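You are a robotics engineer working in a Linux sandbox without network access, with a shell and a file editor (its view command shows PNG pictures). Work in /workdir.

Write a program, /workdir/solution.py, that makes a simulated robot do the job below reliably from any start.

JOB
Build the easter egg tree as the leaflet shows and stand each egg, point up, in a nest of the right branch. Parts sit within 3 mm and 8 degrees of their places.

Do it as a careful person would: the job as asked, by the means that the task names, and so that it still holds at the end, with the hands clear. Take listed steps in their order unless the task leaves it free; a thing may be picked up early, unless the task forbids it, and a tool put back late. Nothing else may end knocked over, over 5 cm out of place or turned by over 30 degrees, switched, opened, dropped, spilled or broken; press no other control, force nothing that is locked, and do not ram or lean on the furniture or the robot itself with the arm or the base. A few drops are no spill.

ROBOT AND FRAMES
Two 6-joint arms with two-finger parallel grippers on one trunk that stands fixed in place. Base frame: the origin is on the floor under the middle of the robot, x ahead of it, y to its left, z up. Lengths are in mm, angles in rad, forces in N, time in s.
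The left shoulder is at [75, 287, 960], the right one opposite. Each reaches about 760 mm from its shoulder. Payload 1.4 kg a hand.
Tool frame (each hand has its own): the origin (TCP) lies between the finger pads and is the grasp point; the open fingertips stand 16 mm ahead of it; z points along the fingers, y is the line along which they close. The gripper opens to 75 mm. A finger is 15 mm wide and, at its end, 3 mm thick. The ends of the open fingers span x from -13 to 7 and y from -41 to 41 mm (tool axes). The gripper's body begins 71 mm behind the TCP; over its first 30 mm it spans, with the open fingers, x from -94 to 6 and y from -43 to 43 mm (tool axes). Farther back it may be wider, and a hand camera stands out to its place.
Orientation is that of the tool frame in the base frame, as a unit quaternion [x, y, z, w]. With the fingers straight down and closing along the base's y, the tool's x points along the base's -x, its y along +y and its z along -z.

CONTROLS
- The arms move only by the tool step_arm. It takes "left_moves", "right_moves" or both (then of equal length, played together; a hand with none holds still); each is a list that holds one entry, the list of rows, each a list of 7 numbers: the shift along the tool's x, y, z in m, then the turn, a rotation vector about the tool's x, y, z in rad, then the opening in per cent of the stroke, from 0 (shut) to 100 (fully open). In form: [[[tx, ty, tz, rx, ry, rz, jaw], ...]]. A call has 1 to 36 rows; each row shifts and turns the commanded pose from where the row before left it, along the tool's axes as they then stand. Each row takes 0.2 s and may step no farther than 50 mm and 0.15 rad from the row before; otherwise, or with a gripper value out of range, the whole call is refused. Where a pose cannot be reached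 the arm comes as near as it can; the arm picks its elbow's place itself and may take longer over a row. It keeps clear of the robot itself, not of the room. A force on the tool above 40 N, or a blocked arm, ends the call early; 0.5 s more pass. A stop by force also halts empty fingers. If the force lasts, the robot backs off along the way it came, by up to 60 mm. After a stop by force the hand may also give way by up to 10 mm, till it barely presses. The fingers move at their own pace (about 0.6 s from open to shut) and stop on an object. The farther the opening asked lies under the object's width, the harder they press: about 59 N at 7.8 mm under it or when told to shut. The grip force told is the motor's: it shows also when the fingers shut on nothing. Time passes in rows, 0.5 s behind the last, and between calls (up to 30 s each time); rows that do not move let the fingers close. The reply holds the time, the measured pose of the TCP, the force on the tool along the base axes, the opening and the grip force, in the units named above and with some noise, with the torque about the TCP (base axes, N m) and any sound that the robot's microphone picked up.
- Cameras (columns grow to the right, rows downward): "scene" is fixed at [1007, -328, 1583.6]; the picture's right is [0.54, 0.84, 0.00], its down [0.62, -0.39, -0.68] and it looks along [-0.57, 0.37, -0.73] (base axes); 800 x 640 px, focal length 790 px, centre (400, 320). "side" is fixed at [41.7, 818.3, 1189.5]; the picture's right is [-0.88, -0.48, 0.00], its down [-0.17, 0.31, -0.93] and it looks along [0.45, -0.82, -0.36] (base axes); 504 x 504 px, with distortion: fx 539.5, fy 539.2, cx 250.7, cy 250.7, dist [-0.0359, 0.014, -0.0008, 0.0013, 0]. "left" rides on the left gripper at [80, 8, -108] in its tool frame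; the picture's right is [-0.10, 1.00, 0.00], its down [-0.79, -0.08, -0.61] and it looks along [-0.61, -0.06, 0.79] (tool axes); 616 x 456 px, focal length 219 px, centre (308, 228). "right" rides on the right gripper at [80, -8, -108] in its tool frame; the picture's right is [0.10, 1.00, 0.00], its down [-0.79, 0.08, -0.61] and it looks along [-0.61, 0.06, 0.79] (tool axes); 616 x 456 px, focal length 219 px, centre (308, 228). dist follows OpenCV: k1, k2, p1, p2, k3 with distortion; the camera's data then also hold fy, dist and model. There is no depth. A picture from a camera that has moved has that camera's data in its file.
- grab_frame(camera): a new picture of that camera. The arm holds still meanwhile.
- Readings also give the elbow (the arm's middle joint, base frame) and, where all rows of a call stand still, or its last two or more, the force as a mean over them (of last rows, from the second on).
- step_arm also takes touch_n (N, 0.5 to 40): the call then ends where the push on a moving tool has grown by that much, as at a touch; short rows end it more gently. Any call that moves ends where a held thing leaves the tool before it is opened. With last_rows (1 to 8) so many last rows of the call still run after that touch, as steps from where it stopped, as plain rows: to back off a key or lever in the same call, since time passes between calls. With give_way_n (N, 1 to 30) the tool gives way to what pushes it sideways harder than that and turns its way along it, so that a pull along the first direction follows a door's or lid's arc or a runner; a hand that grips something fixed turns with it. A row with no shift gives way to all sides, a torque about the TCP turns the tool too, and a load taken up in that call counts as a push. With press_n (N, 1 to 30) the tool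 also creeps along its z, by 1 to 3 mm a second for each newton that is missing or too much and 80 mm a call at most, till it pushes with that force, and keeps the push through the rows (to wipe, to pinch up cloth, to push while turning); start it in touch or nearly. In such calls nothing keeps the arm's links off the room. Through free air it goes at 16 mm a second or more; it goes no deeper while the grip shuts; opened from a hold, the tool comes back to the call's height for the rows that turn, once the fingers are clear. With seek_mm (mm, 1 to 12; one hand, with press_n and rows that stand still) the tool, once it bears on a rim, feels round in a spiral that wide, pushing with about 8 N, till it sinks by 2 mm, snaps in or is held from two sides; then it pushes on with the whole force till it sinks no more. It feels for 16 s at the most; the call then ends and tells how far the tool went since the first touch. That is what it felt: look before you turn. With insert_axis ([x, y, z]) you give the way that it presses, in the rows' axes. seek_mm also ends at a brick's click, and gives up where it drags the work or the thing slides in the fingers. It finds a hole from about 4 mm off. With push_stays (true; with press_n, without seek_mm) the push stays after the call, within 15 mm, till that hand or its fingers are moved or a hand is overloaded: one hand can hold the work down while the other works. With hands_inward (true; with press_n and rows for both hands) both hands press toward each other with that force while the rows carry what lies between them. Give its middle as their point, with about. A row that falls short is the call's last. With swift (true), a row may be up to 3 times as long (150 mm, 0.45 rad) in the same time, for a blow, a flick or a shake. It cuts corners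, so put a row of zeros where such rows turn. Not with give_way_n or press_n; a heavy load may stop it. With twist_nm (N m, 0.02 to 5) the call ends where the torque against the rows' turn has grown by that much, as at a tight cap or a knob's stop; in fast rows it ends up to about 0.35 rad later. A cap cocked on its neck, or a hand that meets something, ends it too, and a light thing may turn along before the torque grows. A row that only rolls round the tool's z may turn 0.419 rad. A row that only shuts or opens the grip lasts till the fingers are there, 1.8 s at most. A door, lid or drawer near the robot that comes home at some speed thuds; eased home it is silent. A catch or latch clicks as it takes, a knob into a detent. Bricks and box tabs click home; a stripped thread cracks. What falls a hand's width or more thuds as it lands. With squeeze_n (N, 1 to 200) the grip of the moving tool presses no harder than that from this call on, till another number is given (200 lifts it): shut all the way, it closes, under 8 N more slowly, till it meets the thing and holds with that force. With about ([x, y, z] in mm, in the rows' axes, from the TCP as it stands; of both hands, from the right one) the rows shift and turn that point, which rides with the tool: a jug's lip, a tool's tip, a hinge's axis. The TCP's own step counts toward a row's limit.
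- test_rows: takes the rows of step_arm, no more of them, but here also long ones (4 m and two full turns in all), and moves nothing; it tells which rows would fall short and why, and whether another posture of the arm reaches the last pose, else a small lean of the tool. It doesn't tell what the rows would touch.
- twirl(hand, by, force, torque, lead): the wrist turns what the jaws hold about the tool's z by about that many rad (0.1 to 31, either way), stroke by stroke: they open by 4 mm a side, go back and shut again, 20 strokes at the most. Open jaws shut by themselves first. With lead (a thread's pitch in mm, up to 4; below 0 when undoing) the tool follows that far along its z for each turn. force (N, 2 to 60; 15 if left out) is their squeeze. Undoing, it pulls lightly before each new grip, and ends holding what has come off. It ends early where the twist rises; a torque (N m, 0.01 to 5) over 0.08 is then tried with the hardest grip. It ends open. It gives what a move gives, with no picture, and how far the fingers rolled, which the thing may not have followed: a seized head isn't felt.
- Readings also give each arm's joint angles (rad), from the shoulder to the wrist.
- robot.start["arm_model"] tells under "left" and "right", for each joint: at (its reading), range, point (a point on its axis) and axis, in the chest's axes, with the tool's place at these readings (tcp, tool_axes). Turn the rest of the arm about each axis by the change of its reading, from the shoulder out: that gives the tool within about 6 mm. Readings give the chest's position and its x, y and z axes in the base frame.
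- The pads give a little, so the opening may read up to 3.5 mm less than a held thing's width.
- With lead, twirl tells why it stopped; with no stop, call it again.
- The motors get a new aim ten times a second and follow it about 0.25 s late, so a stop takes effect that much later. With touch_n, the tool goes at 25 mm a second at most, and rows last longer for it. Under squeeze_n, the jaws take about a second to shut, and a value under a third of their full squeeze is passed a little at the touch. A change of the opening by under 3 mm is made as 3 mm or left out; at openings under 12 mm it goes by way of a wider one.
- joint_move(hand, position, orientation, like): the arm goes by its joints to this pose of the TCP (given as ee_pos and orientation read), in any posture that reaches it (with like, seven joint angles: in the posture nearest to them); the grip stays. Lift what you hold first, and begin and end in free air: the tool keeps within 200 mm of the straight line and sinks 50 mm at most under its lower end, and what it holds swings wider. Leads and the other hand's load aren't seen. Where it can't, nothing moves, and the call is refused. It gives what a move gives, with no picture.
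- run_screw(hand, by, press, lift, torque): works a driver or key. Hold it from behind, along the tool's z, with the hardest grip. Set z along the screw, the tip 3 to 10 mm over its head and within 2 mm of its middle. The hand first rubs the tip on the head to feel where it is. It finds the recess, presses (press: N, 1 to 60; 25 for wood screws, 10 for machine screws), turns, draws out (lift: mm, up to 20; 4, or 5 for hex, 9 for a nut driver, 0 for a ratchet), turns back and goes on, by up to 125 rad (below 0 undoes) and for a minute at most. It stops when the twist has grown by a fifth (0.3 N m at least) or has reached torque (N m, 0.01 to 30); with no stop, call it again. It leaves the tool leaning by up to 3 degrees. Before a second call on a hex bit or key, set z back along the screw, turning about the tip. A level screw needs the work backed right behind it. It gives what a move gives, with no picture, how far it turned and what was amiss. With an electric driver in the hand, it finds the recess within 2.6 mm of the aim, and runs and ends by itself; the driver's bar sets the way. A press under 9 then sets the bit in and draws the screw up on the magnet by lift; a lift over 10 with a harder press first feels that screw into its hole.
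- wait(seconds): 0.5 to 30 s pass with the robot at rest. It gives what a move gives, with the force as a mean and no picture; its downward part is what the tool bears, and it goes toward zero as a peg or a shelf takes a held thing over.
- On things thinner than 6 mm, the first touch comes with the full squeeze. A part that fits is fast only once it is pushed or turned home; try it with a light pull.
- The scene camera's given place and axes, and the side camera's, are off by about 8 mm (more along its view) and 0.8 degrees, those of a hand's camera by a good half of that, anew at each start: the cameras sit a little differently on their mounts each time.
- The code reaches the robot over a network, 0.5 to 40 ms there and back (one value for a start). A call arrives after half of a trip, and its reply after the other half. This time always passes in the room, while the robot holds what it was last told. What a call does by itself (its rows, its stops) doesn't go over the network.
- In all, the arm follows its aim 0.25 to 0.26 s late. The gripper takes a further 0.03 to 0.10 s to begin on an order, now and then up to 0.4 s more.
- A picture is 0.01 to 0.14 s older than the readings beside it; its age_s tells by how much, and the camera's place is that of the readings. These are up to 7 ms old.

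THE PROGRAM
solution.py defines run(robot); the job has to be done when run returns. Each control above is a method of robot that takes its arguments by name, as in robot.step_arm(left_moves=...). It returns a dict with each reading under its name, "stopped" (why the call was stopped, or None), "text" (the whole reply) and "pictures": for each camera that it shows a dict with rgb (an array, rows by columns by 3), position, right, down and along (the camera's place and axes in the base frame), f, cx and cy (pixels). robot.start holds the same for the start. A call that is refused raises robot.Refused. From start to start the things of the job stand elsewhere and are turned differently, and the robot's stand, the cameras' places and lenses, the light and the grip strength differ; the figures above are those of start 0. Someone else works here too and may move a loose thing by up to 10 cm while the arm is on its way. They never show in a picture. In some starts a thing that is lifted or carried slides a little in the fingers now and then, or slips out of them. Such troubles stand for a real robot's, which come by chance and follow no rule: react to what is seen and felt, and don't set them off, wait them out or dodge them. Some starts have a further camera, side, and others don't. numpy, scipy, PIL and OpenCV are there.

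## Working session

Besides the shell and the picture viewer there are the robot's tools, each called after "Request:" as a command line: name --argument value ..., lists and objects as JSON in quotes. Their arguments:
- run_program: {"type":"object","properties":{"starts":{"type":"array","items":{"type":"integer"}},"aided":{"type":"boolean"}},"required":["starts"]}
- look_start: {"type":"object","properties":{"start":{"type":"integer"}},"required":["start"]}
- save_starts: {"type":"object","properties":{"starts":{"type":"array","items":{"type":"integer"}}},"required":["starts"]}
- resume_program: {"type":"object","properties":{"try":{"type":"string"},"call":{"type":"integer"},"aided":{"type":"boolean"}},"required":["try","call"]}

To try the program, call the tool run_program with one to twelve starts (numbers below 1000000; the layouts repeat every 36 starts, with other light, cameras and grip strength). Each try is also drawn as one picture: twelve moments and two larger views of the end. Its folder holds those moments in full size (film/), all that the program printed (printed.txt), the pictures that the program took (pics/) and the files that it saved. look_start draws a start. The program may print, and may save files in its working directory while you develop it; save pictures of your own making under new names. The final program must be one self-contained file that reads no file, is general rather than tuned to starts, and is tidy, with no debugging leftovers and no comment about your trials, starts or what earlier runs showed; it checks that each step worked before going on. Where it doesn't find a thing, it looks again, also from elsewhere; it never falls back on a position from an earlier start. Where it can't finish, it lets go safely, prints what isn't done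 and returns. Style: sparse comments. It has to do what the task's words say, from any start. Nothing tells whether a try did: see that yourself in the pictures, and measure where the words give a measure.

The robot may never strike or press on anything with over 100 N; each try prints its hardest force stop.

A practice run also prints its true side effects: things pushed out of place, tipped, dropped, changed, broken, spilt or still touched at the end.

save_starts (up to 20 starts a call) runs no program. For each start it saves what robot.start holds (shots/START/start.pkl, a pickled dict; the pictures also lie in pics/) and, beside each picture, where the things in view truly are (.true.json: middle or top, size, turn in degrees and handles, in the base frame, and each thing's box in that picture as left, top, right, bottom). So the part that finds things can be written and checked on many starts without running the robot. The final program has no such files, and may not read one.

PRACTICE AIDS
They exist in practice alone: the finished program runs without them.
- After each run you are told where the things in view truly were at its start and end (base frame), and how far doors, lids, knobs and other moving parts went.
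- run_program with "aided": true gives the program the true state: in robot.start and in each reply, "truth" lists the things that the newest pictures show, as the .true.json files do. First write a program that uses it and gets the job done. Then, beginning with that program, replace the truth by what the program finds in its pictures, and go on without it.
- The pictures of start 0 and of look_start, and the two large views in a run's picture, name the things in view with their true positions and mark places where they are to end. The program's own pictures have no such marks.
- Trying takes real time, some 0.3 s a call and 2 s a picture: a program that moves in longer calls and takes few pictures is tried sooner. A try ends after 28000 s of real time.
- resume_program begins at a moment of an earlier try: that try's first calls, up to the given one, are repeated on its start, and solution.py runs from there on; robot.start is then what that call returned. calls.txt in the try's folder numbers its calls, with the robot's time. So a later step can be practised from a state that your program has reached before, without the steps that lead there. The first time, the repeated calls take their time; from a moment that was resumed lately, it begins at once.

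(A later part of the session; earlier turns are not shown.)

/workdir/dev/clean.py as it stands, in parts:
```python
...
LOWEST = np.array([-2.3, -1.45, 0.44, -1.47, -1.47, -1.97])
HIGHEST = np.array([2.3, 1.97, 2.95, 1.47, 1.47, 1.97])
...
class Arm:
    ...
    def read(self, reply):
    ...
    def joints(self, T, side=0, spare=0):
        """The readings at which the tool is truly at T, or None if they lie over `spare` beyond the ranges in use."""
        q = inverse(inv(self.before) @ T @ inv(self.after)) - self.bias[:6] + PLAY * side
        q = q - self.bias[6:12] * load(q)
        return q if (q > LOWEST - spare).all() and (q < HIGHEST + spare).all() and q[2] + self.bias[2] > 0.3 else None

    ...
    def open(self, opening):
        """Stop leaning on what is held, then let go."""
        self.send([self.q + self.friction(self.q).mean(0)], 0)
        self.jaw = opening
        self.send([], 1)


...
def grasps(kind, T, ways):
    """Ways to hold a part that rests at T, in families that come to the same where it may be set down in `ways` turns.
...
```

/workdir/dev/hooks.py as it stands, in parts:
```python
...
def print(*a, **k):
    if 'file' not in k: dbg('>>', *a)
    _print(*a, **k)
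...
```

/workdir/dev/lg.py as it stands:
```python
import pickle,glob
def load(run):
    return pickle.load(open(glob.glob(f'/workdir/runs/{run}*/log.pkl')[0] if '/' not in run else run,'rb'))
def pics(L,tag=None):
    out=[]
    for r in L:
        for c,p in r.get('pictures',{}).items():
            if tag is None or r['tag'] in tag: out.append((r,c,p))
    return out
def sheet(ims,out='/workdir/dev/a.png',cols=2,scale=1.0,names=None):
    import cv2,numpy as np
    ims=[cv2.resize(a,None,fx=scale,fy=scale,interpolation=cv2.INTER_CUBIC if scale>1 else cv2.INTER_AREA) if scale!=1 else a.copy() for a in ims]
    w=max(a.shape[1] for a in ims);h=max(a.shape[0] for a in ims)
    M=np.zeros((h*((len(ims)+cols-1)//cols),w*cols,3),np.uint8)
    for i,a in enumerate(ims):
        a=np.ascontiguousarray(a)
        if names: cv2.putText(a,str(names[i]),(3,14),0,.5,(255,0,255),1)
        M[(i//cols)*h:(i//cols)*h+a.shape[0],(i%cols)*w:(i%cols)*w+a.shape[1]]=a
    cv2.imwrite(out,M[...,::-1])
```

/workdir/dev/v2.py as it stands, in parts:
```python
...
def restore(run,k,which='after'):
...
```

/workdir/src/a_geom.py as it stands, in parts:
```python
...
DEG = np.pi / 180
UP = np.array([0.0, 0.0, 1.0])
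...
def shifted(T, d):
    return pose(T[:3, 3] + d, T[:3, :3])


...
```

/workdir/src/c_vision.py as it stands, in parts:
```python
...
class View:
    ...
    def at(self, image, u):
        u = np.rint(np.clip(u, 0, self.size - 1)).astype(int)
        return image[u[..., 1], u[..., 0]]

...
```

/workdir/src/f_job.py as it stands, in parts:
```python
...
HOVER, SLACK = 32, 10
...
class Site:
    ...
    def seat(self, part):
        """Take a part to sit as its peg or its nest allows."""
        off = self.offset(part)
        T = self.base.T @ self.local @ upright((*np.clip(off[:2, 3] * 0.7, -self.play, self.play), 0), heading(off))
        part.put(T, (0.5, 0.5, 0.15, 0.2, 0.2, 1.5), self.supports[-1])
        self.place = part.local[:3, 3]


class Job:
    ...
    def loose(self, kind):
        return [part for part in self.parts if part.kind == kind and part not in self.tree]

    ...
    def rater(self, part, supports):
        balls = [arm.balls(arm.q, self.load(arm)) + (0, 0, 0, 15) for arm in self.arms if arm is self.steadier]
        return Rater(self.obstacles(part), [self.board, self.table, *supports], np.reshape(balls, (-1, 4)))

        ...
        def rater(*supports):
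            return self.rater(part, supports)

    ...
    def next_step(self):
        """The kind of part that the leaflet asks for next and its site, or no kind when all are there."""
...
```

```bash
cd /workdir; export OMP_NUM_THREADS=1; (timeout 280 python3 dev/dry.py 28 19 > /tmp/o1 2>&1 &); timeout 280 python3 dev/dry.py 30 34 2>&1 | cut -c1-400; sleep 20; cat /tmp/o1
```

```text
30: picks 17 sim 579s pics 232 cpu 109s | long l c16* t-35 rough | PAIR | blue r c19* t0 | blue l c15 t-70 | PAIR
34: picks 14 sim 521s pics 204 cpu 39s | watch True 349 | PAIR | PAIR
28: picks 14 sim 532s pics 202 cpu 56s | watch True 301 | PAIR | watch True 308 | PAIR
19: picks 15 sim 512s pics 213 cpu 67s | PAIR | PAIR
```

Request:
run_program --starts '[156,157,160,163,165,167,169,172,174,175,177,178]' --aided true

```text
start 156: the program ran to its end; ended at 961 s after 503 calls; force stops 0; side effects: none; picture: runs/016_start156/film.png
truly, at the start (base frame, mm): trunk piece middle [326.0, -44.0, 783.0], turned 173.0 degrees; long branch middle [570.0, 235.0, 760.0], turned -90.0 degrees; red easter egg middle [570.0, -165.0, 779.0], turned -90.0 degrees; red easter egg middle [490.0, -165.0, 779.0], turned -90.0 degrees; trunk piece middle [435.0, -404.0, 753.0], turned 90.0 degrees; middle branch middle [490.0, 235.0, 760.0], turned -90.0 degrees; blue easter egg middle [570.0, -240.0, 779.0], turned -90.0 degrees; blue easter egg middle [490.0, -240.0, 779.0], turned -90.0 degrees; trunk piece middle [349.0, -416.0, 753.0], turned -5.0 degrees; short branch middle [410.0, 235.0, 760.0], turned -90.0 degrees; yellow easter egg middle [570.0, -315.0, 779.0], turned -90.0 degrees; yellow easter egg middle [490.0, -315.0, 779.0], turned -90.0 degrees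; wooden bird middle [390.0, -310.0, 782.0], turned -90.0 degrees; pale work board middle [470.0, 10.0, 750.0], turned -90.0 degrees; egg tree foot middle [490.0, 10.0, 773.0], turned -90.0 degrees
truly, at the end (base frame, mm): trunk piece middle [490.0, 10.0, 809.0], turned -180.0 degrees; long branch middle [490.0, 10.0, 820.0], turned -90.0 degrees; red easter egg middle [490.0, -100.0, 845.0], turned -77.0 degrees; red easter egg middle [492.0, 121.0, 845.0], turned -156.0 degrees; trunk piece middle [490.0, 10.0, 855.0], turned 1.0 degrees; middle branch middle [490.0, 10.0, 866.0], turned 2.0 degrees; blue easter egg middle [405.0, 8.0, 891.0], turned -103.0 degrees; blue easter egg middle [574.0, 12.0, 891.0], turned -101.0 degrees; trunk piece middle [490.0, 10.0, 901.0], turned -176.0 degrees; short branch middle [490.0, 10.0, 912.0], turned -86.0 degrees; yellow easter egg middle [494.0, -47.0, 937.0], turned -46.0 degrees; yellow easter egg middle [488.0, 66.0, 937.0], turned -90.0 degrees; wooden bird middle [490.0, 10.0, 945.0], turned -86.0 degrees

start 157: the program ran to its end; ended at 1468 s after 747 calls; force stops 0; side effects: none; picture: runs/016_start157/film.png
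truly, at the start (base frame, mm): trunk piece middle [285.0, -38.0, 783.0], turned -52.0 degrees; long branch middle [520.0, 235.0, 760.0], turned -90.0 degrees; red easter egg middle [520.0, -165.0, 779.0], turned -90.0 degrees; red easter egg middle [440.0, -165.0, 779.0], turned -90.0 degrees; trunk piece middle [359.0, -421.0, 753.0], turned -173.0 degrees; middle branch middle [440.0, 235.0, 760.0], turned -90.0 degrees; blue easter egg middle [520.0, -240.0, 779.0], turned -90.0 degrees; blue easter egg middle [440.0, -240.0, 779.0], turned -90.0 degrees; trunk piece middle [467.0, -410.0, 754.0], turned -180.0 degrees; short branch middle [360.0, 235.0, 760.0], turned -90.0 degrees; yellow easter egg middle [520.0, -315.0, 779.0], turned -90.0 degrees; yellow easter egg middle [440.0, -315.0, 779.0], turned -90.0 degrees; wooden bird middle [340.0, -310.0, 782.0], turned -90.0 degrees; egg tree foot middle [440.0, 10.0, 773.0], turned -90.0 degrees; pale work board middle [420.0, 10.0, 750.0], turned -90.0 degrees
truly, at the end (base frame, mm): trunk piece middle [440.0, 10.0, 809.0], turned -90.0 degrees; long branch middle [441.0, 10.0, 820.0], turned 90.0 degrees; red easter egg middle [520.0, -165.0, 779.0], turned -90.0 degrees; red easter egg middle [440.0, -165.0, 779.0], turned -90.0 degrees; trunk piece middle [440.0, 10.0, 901.0], turned -90.0 degrees; middle branch middle [440.0, 10.0, 866.0], turned 0.0 degrees; blue easter egg middle [520.0, -240.0, 779.0], turned -90.0 degrees; blue easter egg middle [440.0, -240.0, 779.0], turned -90.0 degrees; trunk piece middle [440.0, 10.0, 855.0], turned 0.0 degrees; short branch middle [441.0, 10.0, 912.0], turned -89.0 degrees; yellow easter egg middle [520.0, -315.0, 779.0], turned -90.0 degrees; yellow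 easter egg middle [440.0, -315.0, 779.0], turned -90.0 degrees; wooden bird middle [423.0, -196.0, 774.0], turned -103.0 degrees
truly, parts that move: shoe brush drawer slides from 0 (shut) to 192 (open) mm: 0 at the start, 0 to 0 on the way, 0 at the end
the bird is not where it was
no hold on the bird
the bird is not to be found
the bird is not to be found
the bird is not to be found
the bird is not to be found
the bird is not to be found
the bird is not to be found
the bird is not to be found
the bird is not to be found
the bird is not to be found
the bird is not to be found
Not done: the bird is not in its place. Not on the tree: red egg, red egg, blue egg, blue egg, yellow egg, yellow egg, bird

start 160: the program ran to its end; ended at 1097 s after 597 calls; force stops 0; side effects: none; picture: runs/016_start160/film.png
truly, at the start (base frame, mm): trunk piece middle [234.0, 58.0, 753.0], turned 71.0 degrees; long branch middle [520.0, 335.0, 760.0], turned -90.0 degrees; red easter egg middle [520.0, -65.0, 779.0], turned -90.0 degrees; red easter egg middle [440.0, -65.0, 779.0], turned -90.0 degrees; trunk piece middle [340.0, -77.0, 783.0], turned -90.0 degrees; middle branch middle [440.0, 335.0, 760.0], turned -90.0 degrees; blue easter egg middle [520.0, -140.0, 779.0], turned -90.0 degrees; blue easter egg middle [440.0, -140.0, 779.0], turned -90.0 degrees; trunk piece middle [308.0, 17.0, 783.0], turned -72.0 degrees; short branch middle [276.0, 339.0, 760.0], turned 77.0 degrees; yellow easter egg middle [520.0, -215.0, 779.0], turned -90.0 degrees; yellow easter egg middle [440.0, -215.0, 779.0], turned -90.0 degrees; wooden bird middle [340.0, -210.0, 782.0], turned -90.0 degrees; egg tree foot middle [440.0, 110.0, 773.0], turned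 -90.0 degrees; pale work board middle [420.0, 110.0, 750.0], turned -90.0 degrees
truly, at the end (base frame, mm): trunk piece middle [440.0, 110.0, 901.0], turned 0.0 degrees; long branch middle [441.0, 111.0, 820.0], turned 90.0 degrees; red easter egg middle [440.0, 1.0, 845.0], turned -67.0 degrees; red easter egg middle [443.0, 222.0, 845.0], turned 146.0 degrees; trunk piece middle [440.0, 111.0, 855.0], turned -90.0 degrees; middle branch middle [440.0, 110.0, 866.0], turned -180.0 degrees; blue easter egg middle [358.0, 110.0, 891.0], turned -110.0 degrees; blue easter egg middle [525.0, 110.0, 891.0], turned 163.0 degrees; trunk piece middle [440.0, 110.0, 809.0], turned -90.0 degrees; short branch middle [440.0, 110.0, 912.0], turned -89.0 degrees; yellow easter egg middle [442.0, 53.0, 937.0], turned -52.0 degrees; yellow easter egg middle [439.0, 169.0, 937.0], turned -70.0 degrees; wooden bird middle [440.0, 110.0, 945.0], turned -90.0 degrees; egg tree foot middle [440.0, 110.0, 773.0], turned -90.0 degrees; pale work board middle [420.0, 110.0, 750.0], turned -90.0 degrees

start 163: the program ran to its end; ended at 959 s after 532 calls; force stops 0; side effects: none; picture: runs/016_start163/film.png
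truly, at the start (base frame, mm): trunk piece middle [284.0, -87.0, 783.0], turned -67.0 degrees; long branch middle [520.0, 185.0, 760.0], turned -90.0 degrees; red easter egg middle [520.0, -215.0, 779.0], turned -90.0 degrees; red easter egg middle [440.0, -215.0, 779.0], turned -90.0 degrees; trunk piece middle [340.0, -227.0, 783.0], turned -90.0 degrees; middle branch middle [440.0, 185.0, 760.0], turned -90.0 degrees; blue easter egg middle [520.0, -290.0, 779.0], turned -90.0 degrees; blue easter egg middle [440.0, -290.0, 779.0], turned -90.0 degrees; trunk piece middle [340.0, -289.0, 783.0], turned -90.0 degrees; short branch middle [360.0, 185.0, 760.0], turned -90.0 degrees; yellow easter egg middle [520.0, -365.0, 779.0], turned -90.0 degrees; yellow easter egg middle [440.0, -365.0, 779.0], turned -90.0 degrees; wooden bird middle [340.0, -360.0, 782.0], turned -90.0 degrees; egg tree foot middle [440.0, -40.0, 773.0], turned -90.0 degrees; pale work board middle [420.0, -40.0, 750.0], turned -90.0 degrees
truly, at the end (base frame, mm): trunk piece middle [440.0, -40.0, 809.0], turned 0.0 degrees; long branch middle [440.0, -40.0, 820.0], turned -90.0 degrees; red easter egg middle [442.0, -150.0, 845.0], turned -75.0 degrees; red easter egg middle [442.0, 69.0, 845.0], turned -120.0 degrees; trunk piece middle [440.0, -40.0, 855.0], turned -89.0 degrees; middle branch middle [440.0, -40.0, 866.0], turned 0.0 degrees; blue easter egg middle [355.0, -41.0, 891.0], turned -111.0 degrees; blue easter egg middle [527.0, -40.0, 891.0], turned 177.0 degrees; trunk piece middle [440.0, -41.0, 901.0], turned 1.0 degrees; short branch middle [440.0, -41.0, 912.0], turned -89.0 degrees; yellow easter egg middle [441.0, -99.0, 937.0], turned -31.0 degrees; yellow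 easter egg middle [438.0, 18.0, 937.0], turned -10.0 degrees; wooden bird middle [440.0, -41.0, 945.0], turned -89.0 degrees

start 165: the program ran to its end; ended at 946 s after 509 calls; force stops 0; side effects: none; picture: runs/016_start165/film.png
truly, at the start (base frame, mm): trunk piece middle [298.0, -262.0, 753.0], turned -88.0 degrees; long branch middle [520.0, 385.0, 760.0], turned -90.0 degrees; red easter egg middle [520.0, -15.0, 779.0], turned -90.0 degrees; red easter egg middle [440.0, -15.0, 779.0], turned -90.0 degrees; trunk piece middle [340.0, -27.0, 783.0], turned -90.0 degrees; middle branch middle [440.0, 385.0, 760.0], turned -90.0 degrees; blue easter egg middle [520.0, -90.0, 779.0], turned -90.0 degrees; blue easter egg middle [440.0, -90.0, 779.0], turned -90.0 degrees; trunk piece middle [340.0, -89.0, 783.0], turned -90.0 degrees; short branch middle [360.0, 385.0, 760.0], turned -90.0 degrees; yellow easter egg middle [520.0, -165.0, 779.0], turned -90.0 degrees; yellow easter egg middle [440.0, -165.0, 779.0], turned -90.0 degrees; wooden bird middle [340.0, -160.0, 782.0], turned -90.0 degrees; egg tree foot middle [440.0, 160.0, 773.0], turned -90.0 degrees; pale work board middle [420.0, 160.0, 750.0], turned -90.0 degrees; egg tree leaflet middle [708.0, 240.0, 873.0], turned -91.0 degrees
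truly, at the end (base frame, mm): trunk piece middle [439.0, 159.0, 901.0], turned -87.0 degrees; long branch middle [440.0, 160.0, 820.0], turned -84.0 degrees; red easter egg middle [453.0, 49.0, 845.0], turned -56.0 degrees; red easter egg middle [429.0, 269.0, 845.0], turned 129.0 degrees; trunk piece middle [440.0, 160.0, 809.0], turned -87.0 degrees; middle branch middle [439.0, 160.0, 866.0], turned 2.0 degrees; blue easter egg middle [357.0, 156.0, 891.0], turned -103.0 degrees; blue easter egg middle [523.0, 162.0, 891.0], turned 149.0 degrees; trunk piece middle [440.0, 160.0, 855.0], turned -88.0 degrees; short branch middle [439.0, 159.0, 912.0], turned 94.0 degrees; yellow easter egg middle [443.0, 102.0, 937.0], turned -62.0 degrees; yellow easter egg middle [436.0, 216.0, 937.0], turned -73.0 degrees; wooden bird middle [439.0, 159.0, 945.0], turned -86.0 degrees; egg tree foot middle [440.0, 160.0, 773.0], turned -90.0 degrees; pale work board middle [420.0, 160.0, 750.0], turned -90.0 degrees

start 167: the program ran to its end; ended at 977 s after 535 calls; force stops 0; side effects: none; picture: runs/016_start167/film.png
truly, at the start (base frame, mm): trunk piece middle [347.0, -82.0, 783.0], turned -10.0 degrees; long branch middle [570.0, 235.0, 760.0], turned -90.0 degrees; red easter egg middle [570.0, -165.0, 779.0], turned -90.0 degrees; red easter egg middle [490.0, -165.0, 779.0], turned -90.0 degrees; trunk piece middle [390.0, -177.0, 783.0], turned -90.0 degrees; middle branch middle [490.0, 235.0, 760.0], turned -90.0 degrees; blue easter egg middle [570.0, -240.0, 779.0], turned -90.0 degrees; blue easter egg middle [490.0, -240.0, 779.0], turned -90.0 degrees; trunk piece middle [474.0, -421.0, 753.0], turned 171.0 degrees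; short branch middle [385.0, 224.0, 760.0], turned 102.0 degrees; yellow easter egg middle [570.0, -315.0, 779.0], turned -90.0 degrees; yellow easter egg middle [490.0, -315.0, 779.0], turned -90.0 degrees; wooden bird middle [390.0, -310.0, 782.0], turned -90.0 degrees; pale work board middle [470.0, 10.0, 750.0], turned -90.0 degrees; egg tree foot middle [490.0, 10.0, 773.0], turned -90.0 degrees
truly, at the end (base frame, mm): trunk piece middle [490.0, 10.0, 809.0], turned 1.0 degrees; long branch middle [490.0, 10.0, 820.0], turned -89.0 degrees; red easter egg middle [494.0, -100.0, 845.0], turned -59.0 degrees; red easter egg middle [487.0, 120.0, 845.0], turned -153.0 degrees; trunk piece middle [490.0, 10.0, 855.0], turned -89.0 degrees; middle branch middle [490.0, 10.0, 866.0], turned 2.0 degrees; blue easter egg middle [406.0, 7.0, 891.0], turned -112.0 degrees; blue easter egg middle [576.0, 11.0, 891.0], turned -111.0 degrees; trunk piece middle [490.0, 10.0, 901.0], turned -89.0 degrees; short branch middle [490.0, 10.0, 912.0], turned 90.0 degrees; yellow easter egg middle [490.0, -48.0, 937.0], turned -49.0 degrees; yellow easter egg middle [491.0, 67.0, 937.0], turned -104.0 degrees; wooden bird middle [490.0, 10.0, 945.0], turned -89.0 degrees

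start 169: the program ran to its end; ended at 1152 s after 614 calls; force stops 0; side effects: none; picture: runs/016_start169/film.png
truly, at the start (base frame, mm): trunk piece middle [403.0, -3.0, 783.0], turned 120.0 degrees; long branch middle [620.0, 285.0, 760.0], turned -90.0 degrees; red easter egg middle [620.0, -115.0, 779.0], turned -90.0 degrees; red easter egg middle [540.0, -115.0, 779.0], turned -90.0 degrees; trunk piece middle [440.0, -127.0, 783.0], turned -90.0 degrees; middle branch middle [540.0, 285.0, 760.0], turned -90.0 degrees; blue easter egg middle [620.0, -190.0, 779.0], turned -90.0 degrees; blue easter egg middle [540.0, -190.0, 779.0], turned -90.0 degrees; trunk piece middle [440.0, -189.0, 783.0], turned -90.0 degrees; short branch middle [460.0, 285.0, 760.0], turned -90.0 degrees; yellow easter egg middle [620.0, -265.0, 779.0], turned -90.0 degrees; yellow easter egg middle [540.0, -265.0, 779.0], turned -90.0 degrees; wooden bird middle [440.0, -260.0, 782.0], turned -90.0 degrees; pale work board middle [520.0, 60.0, 750.0], turned -90.0 degrees; egg tree foot middle [540.0, 60.0, 773.0], turned -90.0 degrees
truly, at the end (base frame, mm): trunk piece middle [540.0, 60.0, 809.0], turned 90.0 degrees; long branch middle [540.0, 60.0, 820.0], turned -88.0 degrees; red easter egg middle [544.0, -50.0, 845.0], turned -62.0 degrees; red easter egg middle [536.0, 171.0, 845.0], turned -154.0 degrees; trunk piece middle [540.0, 60.0, 855.0], turned -90.0 degrees; middle branch middle [539.0, 61.0, 866.0], turned 0.0 degrees; blue easter egg middle [455.0, 60.0, 891.0], turned -113.0 degrees; blue easter egg middle [622.0, 61.0, 891.0], turned 178.0 degrees; trunk piece middle [539.0, 60.0, 901.0], turned 1.0 degrees; short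 branch middle [539.0, 60.0, 912.0], turned -90.0 degrees; yellow easter egg middle [539.0, 4.0, 937.0], turned -59.0 degrees; yellow easter egg middle [540.0, 115.0, 937.0], turned -162.0 degrees; wooden bird middle [539.0, 60.0, 945.0], turned -89.0 degrees

start 172: the program ran to its end; ended at 869 s after 476 calls; force stops 0; side effects: none; picture: runs/016_start172/film.png
truly, at the start (base frame, mm): trunk piece middle [290.0, -15.0, 783.0], turned -90.0 degrees; long branch middle [470.0, 335.0, 760.0], turned -90.0 degrees; red easter egg middle [470.0, -65.0, 779.0], turned -90.0 degrees; red easter egg middle [390.0, -65.0, 779.0], turned -90.0 degrees; trunk piece middle [290.0, -77.0, 783.0], turned -90.0 degrees; middle branch middle [390.0, 335.0, 760.0], turned -90.0 degrees; blue easter egg middle [470.0, -140.0, 779.0], turned -90.0 degrees; blue easter egg middle [390.0, -140.0, 779.0], turned -90.0 degrees; trunk piece middle [225.0, 27.0, 783.0], turned -60.0 degrees; short branch middle [310.0, 335.0, 760.0], turned -90.0 degrees; yellow easter egg middle [470.0, -215.0, 779.0], turned -90.0 degrees; yellow easter egg middle [390.0, -215.0, 779.0], turned -90.0 degrees; wooden bird middle [290.0, -210.0, 782.0], turned -90.0 degrees; egg tree foot middle [390.0, 110.0, 773.0], turned -90.0 degrees; pale work board middle [370.0, 110.0, 750.0], turned -90.0 degrees; egg tree leaflet middle [690.0, 129.0, 873.0], turned -88.0 degrees
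truly, at the end (base frame, mm): trunk piece middle [390.0, 110.0, 809.0], turned 0.0 degrees; long branch middle [390.0, 110.0, 820.0], turned 90.0 degrees; red easter egg middle [392.0, 0.0, 845.0], turned -71.0 degrees; red easter egg middle [391.0, 220.0, 845.0], turned 122.0 degrees; trunk piece middle [389.0, 110.0, 901.0], turned 0.0 degrees; middle branch middle [389.0, 110.0, 866.0], turned -179.0 degrees; blue easter egg middle [305.0, 110.0, 891.0], turned -106.0 degrees; blue easter egg middle [473.0, 111.0, 891.0], turned 157.0 degrees; trunk piece middle [390.0, 110.0, 855.0], turned 0.0 degrees; short branch middle [389.0, 110.0, 912.0], turned 91.0 degrees; yellow easter egg middle [389.0, 52.0, 937.0], turned -83.0 degrees; yellow easter egg middle [388.0, 168.0, 937.0], turned -64.0 degrees; wooden bird middle [389.0, 110.0, 945.0], turned -89.0 degrees; egg tree foot middle [390.0, 110.0, 773.0], turned -90.0 degrees; pale work board middle [370.0, 110.0, 750.0], turned -90.0 degrees

start 174: the program ran to its end; ended at 543 s after 306 calls; force stops 0; side effects: none; picture: runs/016_start174/film.png
truly, at the start (base frame, mm): trunk piece middle [440.0, -65.0, 783.0], turned -90.0 degrees; long branch middle [620.0, 285.0, 760.0], turned -90.0 degrees; red easter egg middle [620.0, -115.0, 779.0], turned -90.0 degrees; red easter egg middle [540.0, -115.0, 779.0], turned -90.0 degrees; trunk piece middle [423.0, -351.0, 753.0], turned 90.0 degrees; middle branch middle [540.0, 285.0, 760.0], turned -90.0 degrees; blue easter egg middle [620.0, -190.0, 779.0], turned -90.0 degrees; blue easter egg middle [540.0, -190.0, 779.0], turned -90.0 degrees; trunk piece middle [440.0, -189.0, 783.0], turned -90.0 degrees; short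 branch middle [419.0, 284.0, 760.0], turned 154.0 degrees; yellow easter egg middle [620.0, -265.0, 779.0], turned -90.0 degrees; yellow easter egg middle [540.0, -265.0, 779.0], turned -90.0 degrees; wooden bird middle [385.0, -11.0, 782.0], turned -68.0 degrees; pale work board middle [520.0, 60.0, 750.0], turned -90.0 degrees; egg tree foot middle [540.0, 60.0, 773.0], turned -90.0 degrees
truly, at the end (base frame, mm): trunk piece middle [540.0, 60.0, 809.0], turned -91.0 degrees; long branch middle [540.0, 60.0, 820.0], turned -90.0 degrees; red easter egg middle [620.0, -115.0, 779.0], turned -90.0 degrees; red easter egg middle [540.0, -115.0, 779.0], turned -90.0 degrees; trunk piece middle [540.0, 60.0, 901.0], turned 89.0 degrees; middle branch middle [540.0, 59.0, 866.0], turned -1.0 degrees; blue easter egg middle [620.0, -190.0, 779.0], turned -90.0 degrees; blue easter egg middle [540.0, -190.0, 779.0], turned -90.0 degrees; trunk piece middle [540.0, 60.0, 855.0], turned -91.0 degrees; short branch middle [419.0, 284.0, 760.0], turned 154.0 degrees; yellow easter egg middle [620.0, -265.0, 779.0], turned -90.0 degrees; yellow easter egg middle [540.0, -265.0, 779.0], turned -90.0 degrees; wooden bird middle [385.0, -11.0, 782.0], turned -68.0 degrees
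no hold takes the long branch to its place
no hold takes the long branch to its place
no hold takes the long branch to its place
no hold takes the long branch to its place
no hold takes the long branch to its place
no hold takes the long branch to its place
no hold takes the long branch to its place
the long branch is not in the fingers as it was
no hold takes the short branch to its place
no hold takes the short branch to its place
no hold takes the short branch to its place
no hold takes the short branch to its place
no hold takes the short branch to its place
no hold takes the short branch to its place
no hold takes the short branch to its place
no hold takes the short branch to its place
no hold takes the short branch to its place
no hold takes the short branch to its place
no hold takes the short branch to its place
no hold takes the short branch to its place
no hold takes the short branch to its place
no hold takes the short branch to its place
no hold takes the short branch to its place
no hold takes the short branch to its place
Not done: the short branch is not in its place. Not on the tree: short branch, red egg, red egg, blue egg, blue egg, yellow egg, yellow egg, bird

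start 175: the program ran to its end; ended at 1190 s after 598 calls; force stops 0; side effects: none; picture: runs/016_start175/film.png
truly, at the start (base frame, mm): trunk piece middle [390.0, -165.0, 783.0], turned -90.0 degrees; long branch middle [570.0, 185.0, 760.0], turned -90.0 degrees; red easter egg middle [570.0, -215.0, 779.0], turned -90.0 degrees; red easter egg middle [490.0, -215.0, 779.0], turned -90.0 degrees; trunk piece middle [373.0, -89.0, 783.0], turned -52.0 degrees; middle branch middle [490.0, 185.0, 760.0], turned -90.0 degrees; blue easter egg middle [570.0, -290.0, 779.0], turned -90.0 degrees; blue easter egg middle [490.0, -290.0, 779.0], turned -90.0 degrees; trunk piece middle [321.0, -471.0, 753.0], turned 12.0 degrees; short branch middle [410.0, 185.0, 760.0], turned -90.0 degrees; yellow easter egg middle [570.0, -365.0, 779.0], turned -90.0 degrees; yellow easter egg middle [490.0, -365.0, 779.0], turned -90.0 degrees; wooden bird middle [390.0, -360.0, 782.0], turned -90.0 degrees; pale work board middle [470.0, -40.0, 750.0], turned -90.0 degrees; egg tree foot middle [490.0, -40.0, 773.0], turned -90.0 degrees
truly, at the end (base frame, mm): trunk piece middle [490.0, -40.0, 855.0], turned -90.0 degrees; long branch middle [490.0, -40.0, 820.0], turned -89.0 degrees; red easter egg middle [493.0, -149.0, 845.0], turned -54.0 degrees; red easter egg middle [490.0, 70.0, 845.0], turned -125.0 degrees; trunk piece middle [490.0, -40.0, 809.0], turned 0.0 degrees; middle branch middle [490.0, -40.0, 866.0], turned 2.0 degrees; blue easter egg middle [404.0, -41.0, 891.0], turned -67.0 degrees; blue easter egg middle [575.0, -37.0, 891.0], turned -9.0 degrees; trunk piece middle [490.0, -39.0, 901.0], turned -180.0 degrees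; short branch middle [490.0, -39.0, 912.0], turned -87.0 degrees; yellow easter egg middle [494.0, -98.0, 937.0], turned -24.0 degrees; yellow easter egg middle [488.0, 18.0, 937.0], turned -171.0 degrees; wooden bird middle [490.0, -39.0, 945.0], turned -89.0 degrees
truly, parts that move: brown mailer right inner wall turns from 90 (shut) to 0 (open) degrees: 0 at the start, 0 to 0 on the way, 0 at the end
the right arm cannot reach
the trunk piece is in its place after all
the long branch is not where it was

start 177: the program ran to its end; ended at 1050 s after 558 calls; force stops 0; side effects: none; picture: runs/016_start177/film.png
truly, at the start (base frame, mm): trunk piece middle [371.0, -117.0, 783.0], turned 9.0 degrees; long branch middle [570.0, 185.0, 760.0], turned -90.0 degrees; red easter egg middle [570.0, -215.0, 779.0], turned -90.0 degrees; red easter egg middle [490.0, -215.0, 779.0], turned -90.0 degrees; trunk piece middle [357.0, -468.0, 754.0], turned -5.0 degrees; middle branch middle [490.0, 185.0, 760.0], turned -90.0 degrees; blue easter egg middle [570.0, -290.0, 779.0], turned -90.0 degrees; blue easter egg middle [490.0, -290.0, 779.0], turned -90.0 degrees; trunk piece middle [390.0, -289.0, 783.0], turned -90.0 degrees; short branch middle [410.0, 185.0, 760.0], turned -90.0 degrees; yellow easter egg middle [570.0, -365.0, 779.0], turned -90.0 degrees; yellow easter egg middle [490.0, -365.0, 779.0], turned -90.0 degrees; wooden bird middle [390.0, -360.0, 782.0], turned -90.0 degrees; pale work board middle [470.0, -40.0, 750.0], turned -90.0 degrees; egg tree foot middle [490.0, -40.0, 773.0], turned -90.0 degrees
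truly, at the end (base frame, mm): trunk piece middle [490.0, -40.0, 809.0], turned 1.0 degrees; long branch middle [490.0, -40.0, 820.0], turned -88.0 degrees; red easter egg middle [493.0, -150.0, 845.0], turned -78.0 degrees; red easter egg middle [488.0, 70.0, 845.0], turned -163.0 degrees; trunk piece middle [489.0, -40.0, 901.0], turned 93.0 degrees; middle branch middle [489.0, -40.0, 866.0], turned 4.0 degrees; blue easter egg middle [405.0, -46.0, 891.0], turned -101.0 degrees; blue easter egg middle [574.0, -36.0, 891.0], turned -128.0 degrees; trunk piece middle [490.0, -40.0, 855.0], turned -87.0 degrees; short branch middle [490.0, -40.0, 912.0], turned -86.0 degrees; yellow easter egg middle [494.0, -98.0, 937.0], turned -55.0 degrees; yellow easter egg middle [487.0, 15.0, 937.0], turned -103.0 degrees; wooden bird middle [490.0, -40.0, 945.0], turned -87.0 degrees

start 178: the program ran to its end; ended at 1060 s after 565 calls; force stops 0; side effects: none; picture: runs/016_start178/film.png
truly, at the start (base frame, mm): trunk piece middle [263.0, 115.0, 783.0], turned -164.0 degrees; long branch middle [470.0, 385.0, 760.0], turned -90.0 degrees; red easter egg middle [470.0, -15.0, 779.0], turned -90.0 degrees; red easter egg middle [390.0, -15.0, 779.0], turned -90.0 degrees; trunk piece middle [290.0, -27.0, 783.0], turned -90.0 degrees; middle branch middle [390.0, 385.0, 760.0], turned -90.0 degrees; blue easter egg middle [470.0, -90.0, 779.0], turned -90.0 degrees; blue easter egg middle [390.0, -90.0, 779.0], turned -90.0 degrees; trunk piece middle [290.0, -89.0, 783.0], turned -90.0 degrees; short branch middle [310.0, 385.0, 760.0], turned -90.0 degrees; yellow easter egg middle [470.0, -165.0, 779.0], turned -90.0 degrees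; yellow easter egg middle [390.0, -165.0, 779.0], turned -90.0 degrees; wooden bird middle [290.0, -160.0, 782.0], turned -90.0 degrees; egg tree foot middle [390.0, 160.0, 773.0], turned -90.0 degrees; pale work board middle [370.0, 160.0, 750.0], turned -90.0 degrees; egg tree leaflet middle [690.0, 198.0, 873.0], turned -94.0 degrees
truly, at the end (base frame, mm): trunk piece middle [390.0, 160.0, 809.0], turned 0.0 degrees; long branch middle [390.0, 160.0, 820.0], turned -91.0 degrees; red easter egg middle [388.0, 48.0, 845.0], turned -136.0 degrees; red easter egg middle [393.0, 271.0, 845.0], turned 50.0 degrees; trunk piece middle [390.0, 160.0, 855.0], turned 0.0 degrees; middle branch middle [390.0, 159.0, 866.0], turned 180.0 degrees; blue easter egg middle [305.0, 159.0, 891.0], turned -34.0 degrees; blue easter egg middle [477.0, 158.0, 891.0], turned -95.0 degrees; trunk piece middle [390.0, 159.0, 901.0], turned -90.0 degrees; short branch middle [389.0, 159.0, 912.0], turned -89.0 degrees; yellow easter egg middle [389.0, 103.0, 937.0], turned -56.0 degrees; yellow easter egg middle [389.0, 216.0, 937.0], turned -70.0 degrees; wooden bird middle [389.0, 159.0, 945.0], turned -90.0 degrees; egg tree foot middle [390.0, 160.0, 773.0], turned -90.0 degrees; pale work board middle [370.0, 160.0, 750.0], turned -90.0 degrees
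the left arm stopped: stopped in row 8 (left hand): the held thing left the tool; the commanded pose is now the measured one
the long branch is not where it was
the long branch is not where it was
the long branch is not where it was
the long branch is not where it was
the long branch is not where it was
the long branch is not where it was
```

```bash
cd /workdir; ls runs/016_start157; G='PUT|FORGET|>>|REPLY|plan|INSPECT|OVERLOOK|RELIEVE|SHED|STUDY'; grep -E "$G" runs/016_start174/log.txt | cut -c1-170 | head -40; echo; awk '/PUT short branch/{n++} n==1' runs/016_start157/log.txt | cut -c1-200 | head -60
```

```text
calls.txt
film
film.png
log.txt
pics
printed.txt
snaps.pkl
solution.py
truth.pkl
[8 41s] plan 0.5s trunk piece [438.  -60.8 752. ] lean 0.0 hd -1.6 cost 1.3 left to peg [538.6  55.1 778. ] tilt -20 rough 0
[79 125s] PUT trunk piece on peg [-0.   0.1 -0.2] lean 0.5 hd -1.0 holds True | tree leans []
[79 125s] plan 0.1s long branch [623.7 282.9 752.1] lean 0.1 hd 88.9 cost inf
[79 125s] FORGET long branch [623.7 282.9 752.1] lean 0.1 hd 88.9
[79 125s] >> no hold takes the long branch to its place
[81 130s] plan 0.1s long branch [623.7 282.4 752. ] lean 0.1 hd 89.0 cost inf
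[81 130s] FORGET long branch [623.7 282.4 752. ] lean 0.1 hd 89.0
[81 130s] >> no hold takes the long branch to its place
[83 133s] plan 0.1s long branch [623.4 282.7 752. ] lean 0.0 hd 89.0 cost inf
[83 133s] FORGET long branch [623.4 282.7 752. ] lean 0.0 hd 89.0
[83 133s] >> no hold takes the long branch to its place
[85 137s] plan 0.1s long branch [623.4 282.6 752. ] lean 0.0 hd 89.0 cost inf
[85 137s] FORGET long branch [623.4 282.6 752. ] lean 0.0 hd 89.0
[85 137s] >> no hold takes the long branch to its place
[87 140s] plan 0.1s long branch [623.4 282.6 752. ] lean 0.0 hd 89.1 cost inf
[87 140s] FORGET long branch [623.4 282.6 752. ] lean 0.0 hd 89.1
[87 140s] >> no hold takes the long branch to its place
[89 143s] plan 0.1s long branch [623.3 282.7 752. ] lean 0.1 hd 89.1 cost inf
[89 143s] FORGET long branch [623.3 282.7 752. ] lean 0.1 hd 89.1
[89 143s] >> no hold takes the long branch to its place
[91 146s] plan 0.1s long branch [623.2 282.9 752. ] lean 0.1 hd 89.1 cost inf
[91 146s] FORGET long branch [623.2 282.9 752. ] lean 0.1 hd 89.1
[91 146s] >> no hold takes the long branch to its place
[93 149s] plan 0.3s long branch [623.2 282.8 752. ] lean 0.1 hd 89.1 cost 24.1 left to board [444.    8.4 752. ] tilt -35 rough 1
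[108 185s] >> the long branch is not in the fingers as it was
[141 222s] PUT long branch on trunk piece [ 0.1 -0.3 -0.3] lean 0.3 hd 0.4 holds True | tree leans [0.3]
[141 222s] plan 0.7s trunk piece [ 436.4 -186.2  752. ] lean 0.0 hd -0.7 cost 1.7 right to trunk piece [539.7  61.2 824. ] tilt -40 rough 0
[187 287s] PUT trunk piece on trunk piece [-0.3 -0.2 -0.5] lean 0.2 hd -0.9 holds True | tree leans [0.2 0.2]
[187 287s] plan 0.1s middle branch [543.9 285.5 752.1] lean 0.1 hd 89.1 cost 1.0 left to trunk piece [539.9  61.3 858. ] tilt -30 rough 0
[229 358s] PUT middle branch on trunk piece [-0.1 -0.5 -0.2] lean 0.8 hd 179.7 holds True | tree leans [0.2 0.2 0.2]
[229 358s] plan 0.7s trunk piece [ 416.2 -315.6  754.1] lean 90.8 hd -91.0 cost 2.6 right to trunk piece [540.2  60.6 870. ] tilt -62 rough 0
[272 425s] PUT trunk piece on trunk piece [-0.2  0.  -0.2] lean 0.0 hd 88.2 holds True | tree leans [0.2 0.2 0.1 0.1]
[272 425s] plan 3.4s short branch [423.  287.1 751.9] lean 0.1 hd 153.0 cost inf
[272 425s] FORGET short branch [423.  287.1 751.9] lean 0.1 hd 153.0
[272 425s] >> no hold takes the short branch to its place
[276 439s] plan 3.4s short branch [423.3 287.3 752. ] lean 0.0 hd 153.2 cost inf
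[276 439s] FORGET short branch [423.3 287.3 752. ] lean 0.0 hd 153.2
[276 439s] >> no hold takes the short branch to its place
[278 447s] plan 3.4s short branch [423.1 286.9 752. ] lean 0.0 hd 153.3 cost inf
[278 447s] FORGET short branch [423.1 286.9 752. ] lean 0.0 hd 153.3

[329 526s] PUT short branch on trunk piece [-0.  -0.2 -0.5] lean 0.1 hd 0.2 holds True | tree leans [0.1 0.1 0.1 0.1 0.1]
[329 526s] FORGET bird [ 337.9 -305.6  752. ] lean 0.0 hd -0.6
[330 534s] watch 1.5s right True eye-target [ -13.4 -208.4  125.4]
[331 534s] look#96 r 2.0mm 0.5deg m0.75  0.4s
[331 534s] search 0.7s missing [] bi [ -80.6 -320.2    0. ] lean 0.0 hd 2.3
[331 534s] plan 0.4s bird [ 337.  -306.3  752. ] lean 0.0 hd 2.4 cost 6.1 right to board [ 342.2 -151.1  752. ] tilt -10 rough 0
[332 540s] travel 0.2s right err [ 0.4 -1.6  0.1]
[333 540s] look#97 r 0.7mm 0.3deg m0.65  0.5s
[333 540s] search 0.0s missing [] 
[334 542s]   line r err [ 0.6 -0.8  1.6] F [-0.6 -0.9 -0.2]
[335 542s] look#98 r 0.6mm 0.2deg m0.57 bi:291/56 0.5s
[335 542s] search 0.0s missing [] 
[336 545s]   hit r err [-1.7 -0.4  0.3]
[337 545s] look#99 r 0.4mm 0.1deg m0.57 bi:271/54 0.5s
[337 545s] search 0.0s missing [] 
[338 547s]   grip r (40,) 15.2 32.9
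[339 547s] look#100 r 0.1mm 0.0deg m0.71 held [-0.   0.2  0. ] [ 0.2 -0.   1.9]  0.4s
[340 550s]   line r err [-1.   0.   0.2] F [ 0.6  0.1 -0.1]
[341 552s] travel 0.2s right err [-1.7  0.   0.5]
[342 552s] look#101 r 1.0mm 0.1deg m0.76 held [ 0.2 -0.5  0. ] [ 0.3 -0.1 -0.9] bi:127/61 0.5s
[342 552s] search 0.0s missing [] 
[343 554s]   line r err [-1.9 -0.4  0.5] F [-0.9  0.5 -0.5]
[344 554s] look#102 r 0.4mm 0.1deg m0.72 held [ 0.2  0.5 -0.1] [-0.4 -0.4 -0.2] bi:161/66 0.5s
[346 556s]   open r (25.2,) 25.4
[347 558s]   line r err [0.9 0.6 1.1] F [ 0.1  0.6 -0.3]
[348 558s] look#103 r 0.8mm 0.2deg m0.71  0.5s
[348 558s] search 0.0s missing [] 
[348 558s] PUT bird on board [-1.5 -0.6  0. ] lean 0.0 hd 0.6 holds True | tree leans [0.1 0.1 0.1 0.2 0.2 0.2]
[348 558s] plan 0.1s bird [ 340.7 -151.2  752. ] lean 0.0 hd 0.7 cost 2.8 left to trunk piece [438.2  14.7 916. ] tilt -20 rough 0
[350 572s] travel 2.2s left err [-2.6  1.3  1.5]
[351 572s] look#104 l 3.3mm 0.5deg m0.65 bi:239/39 0.7s
[351 572s] search 0.0s missing [] 
[352 575s]   line l err [ 2.4 -0.9  3.3] F [-0.1  0.9 -0.3]
[353 575s] look#105 l 1.2mm 0.2deg m0.63 bi:174/41 0.6s
[353 575s] search 0.0s missing [] 
[354 577s]   hit l err [-3.  -1.1  1. ]
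[355 577s] look#106 l 0.3mm 0.1deg m0.65 bi:181/37 0.5s
[355 577s] FORGET bird [ 339.8 -151.3  752. ] lean 0.0 hd 0.9
[355 577s] search 0.4s missing [] bi [ -73.8 -183.8   13.6] lean 94.1 hd 11.9
[355 577s] >> the bird is not where it was
[355 577s] plan 16.2s bird [ 343.4 -169.1  765.6] lean 94.1 hd 12.1 cost 28.4 right to board [ 339.7 -278.3  767. ] tilt -75 rough 1
[358 607s] look#107 r 1.1mm 0.2deg m0.59 bi:156/45 0.4s
[359 610s] travel 3.3s right err [-0.4 -0.2  0.9]
[360 610s] look#108 r 0.2mm 0.1deg m0.58 bi:224/57 0.4s
[360 610s] search 0.0s missing [] 
[361 612s]   line r err [ 0.3 -1.5  1.1] F [-0.8  1.1  0.4]
[362 612s] look#109 r 1.2mm 0.2deg m0.58 bi:262/58 0.4s
[362 612s] search 0.0s missing [] 
[363 614s]   grip r (40,) 58.9 39.8
[364 614s] look#110 r 0.2mm 0.0deg m0.74 held [0.7 0.1 0.7] [-1.2 -0.2 -0.9] bi:262/44 0.4s
[365 617s]   line r err [-1.3  0.7 -1.2] F [-0.2 -0.5 -1.1]
[366 619s] travel 0.1s right err [-0.5  0.3  0.1]
[367 619s] look#111 r 1.1mm 0.2deg m0.71 held [ 1.   1.5 -0.7] [ 1.9 -1.3 -0.9] bi:264/66 0.3s
[367 619s] search 0.0s missing [] 
[368 621s]   line r err [-3.3 -0.   1.3] F [ 0.7 -1.   3.2]
[369 621s] look#112 r 0.4mm 0.1deg m0.69 held [ 0.1  0.  -0.1] [-0.2 -0.2 -0.1] bi:261/63 0.3s
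[371 623s]   open r (68.9,) 68.8
[372 624s]   line r err [-0.3  0.1  1.2] F [-0.7 -0.4 -0.1]
[373 624s] look#113 r 0.6mm 0.1deg m0.47 bi:234/53 0.4s
[373 624s] search 0.0s missing [] 
```

View /workdir/runs/016_start174/film.png

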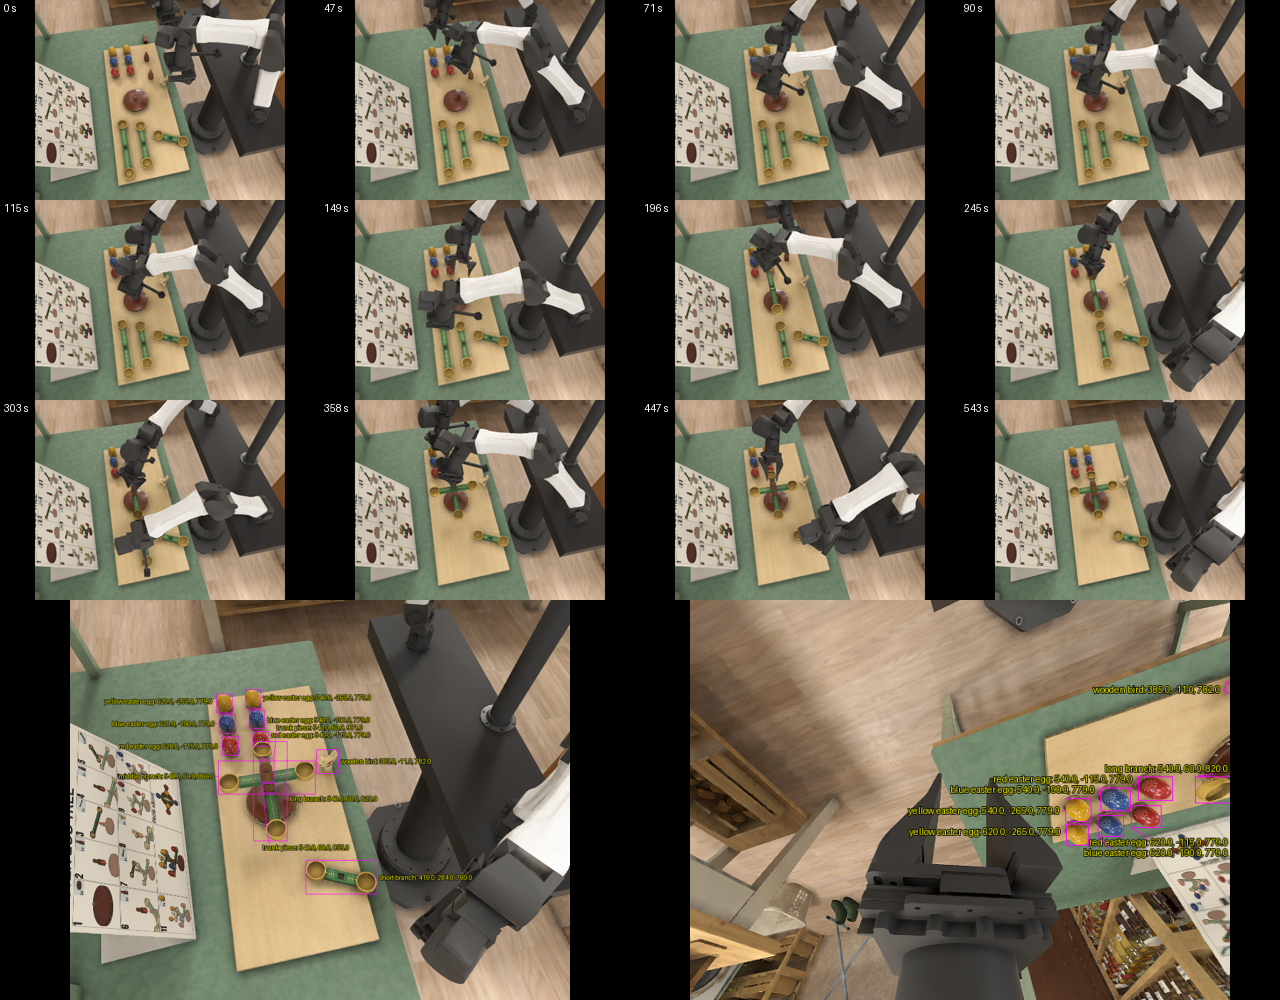

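```bash
cd /workdir; export OMP_NUM_THREADS=1; grep -n "look#" runs/016_start174/log.txt | awk -F'look#' '{print $1, $2+0}' | grep -E "\[(79|27[0-9]) " ; cat > dev/b1.py <<'E'
exec(open('/workdir/dev/v2.py').read())
run,k=sys.argv[1],int(sys.argv[2])
job,_=restore(run,k)
kind,site=job.next_step()
if len(sys.argv)>3:
    p=job.loose(kind);p=min(p,key=lambda p:np.linalg.norm((p.T-site.at())[:3,3]));site.seat(p);job.tree.append(p);job.sites[p]=site;kind,site=job.next_step()
part=job.loose(kind)[0];print(kind,part.T[:3,3],site.at()[:3,3])
for arm in job.arms:
    print(arm.name,'bias',arm.bias[:6].round(3),arm.bias[6:12].round(3),arm.bias[12:15])
    rate=job.rater(part,site.supports);pk=job.rater(part,[])
    for fam in grasps(kind,part.T,site.ways):
        g=fam[0];o=[]
        for w in range(site.ways):
            T=site.at(w)@g.T;qs=[arm.joints(shifted(T,UP*u),0,9) for u in (0,site.lift)]
            if qs[0] is not None and qs[1] is not None and max(np.maximum(LOWEST-q,q-HIGHEST).max() for q in qs)<.2: o.append('place %.0f q%s'%(rate(arm,T,g.width+SLACK,site.lift),qs[1].round(2)))
        for h in fam:
            q=arm.joints(part.T@h.T,0,9)
            if q is not None and np.maximum(LOWEST-q,q-HIGHEST).max()<.2: o.append('pick %.0f q%s'%(pk(arm,part.T@h.T,g.width+18,HOVER),q.round(2)))
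        if o and arm.name=='left': print('  t%.0f r%d'%(np.arcsin(g.T[2,0])/DEG,g.rough),' | '.join(o))
E
python3 dev/b1.py 016_start174 76 1
```

```text
105:[79 125s]  21
377:[272 425s]  82
384:[274 433s]  83
387:[276 439s]  84
393:[278 447s]  85
short branch [422.84 287.   751.94] [540.61  60.23 904.14]
left bias [-0.01 -0.01 -0.   -0.04  0.01  0.05] [ 0.    0.01 -0.    0.01  0.01  0.  ] [-8.4   5.26 -0.63]
  t-90 r0 place inf q[-0.15  0.8   1.57 -0.75  1.42 -0.04]
  t-80 r0 place 27 q[-0.17  0.77  1.28  0.4   1.33  0.77]
  t-70 r0 place 2 q[-0.2   0.83  1.02  0.85  1.17  1.  ] | pick inf q[ 0.19  0.82  2.69 -1.46  0.6   0.21]
  t-60 r0 place 2 q[-0.22  0.92  0.74  1.18  1.    1.11] | pick inf q[ 0.17  0.58  2.68 -1.02  0.53  0.3 ]
  t-50 r0 pick 1 q[ 0.12  0.46  2.57 -0.62  0.42  0.35]
  t-40 r0 pick 0 q[ 0.07  0.42  2.43 -0.28  0.32  0.37]
  t-30 r0 pick 0 q[0.02 0.45 2.26 0.01 0.22 0.37]
  t-20 r0 pick 0 q[-0.02  0.53  2.07  0.28  0.14  0.37]
  t-10 r0 pick 0 q[-0.06  0.64  1.86  0.54  0.06  0.35]
  t0 r0 pick 0 q[-0.09  0.77  1.63  0.79 -0.01  0.32]
  t10 r0 pick 0 q[-0.11  0.93  1.38  1.05 -0.07  0.29]
  t20 r0 pick 2 q[-0.13  1.12  1.07  1.33 -0.12  0.26]
  t-20 r1 pick 0 q[ 0.03  0.38  2.32  0.15 -0.02 -0.08]
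  t-35 r1 place 1 q[-0.27  0.73  0.91  1.09  0.41  0.63] | pick 0 q[ 0.02  0.28  2.6  -0.31 -0.03 -0.08]
  t-50 r1 place 1 q[-0.2   0.52  1.37  0.63  0.61  0.58] | pick 1 q[ 0.02  0.37  2.85 -0.9  -0.04 -0.08]
  t-20 r1 pick 0 q[-0.06  0.71  1.72  0.54  0.27  0.84]
  t-35 r1 pick 0 q[0.03 0.63 1.93 0.28 0.5  0.87]
  t-50 r1 pick 2 q[ 0.13  0.63  2.08 -0.01  0.75  0.87]
  t-20 r1 pick 0 q[-0.1   0.67  1.81  0.37 -0.07 -0.21]
  t-35 r1 pick 0 q[-0.12  0.55  2.14 -0.1  -0.12 -0.2 ]
  t-50 r1 place 1 q[-0.44  0.65  1.19  0.58  0.45  0.38] | pick 1 q[-0.15  0.54  2.41 -0.62 -0.17 -0.19]
  t-20 r1 pick 0 q[0.08 0.43 2.22 0.37 0.29 0.99]
  t-35 r1 pick 0 q[0.22 0.39 2.34 0.21 0.56 1.08]
  t-50 r1 pick 1 q[0.36 0.44 2.41 0.08 0.83 1.18]
right bias [-0.02  0.01  0.    0.05 -0.05 -0.09] [ 0.   -0.    0.01  0.01 -0.    0.  ] [ 7.05  9.74 -2.61]
```

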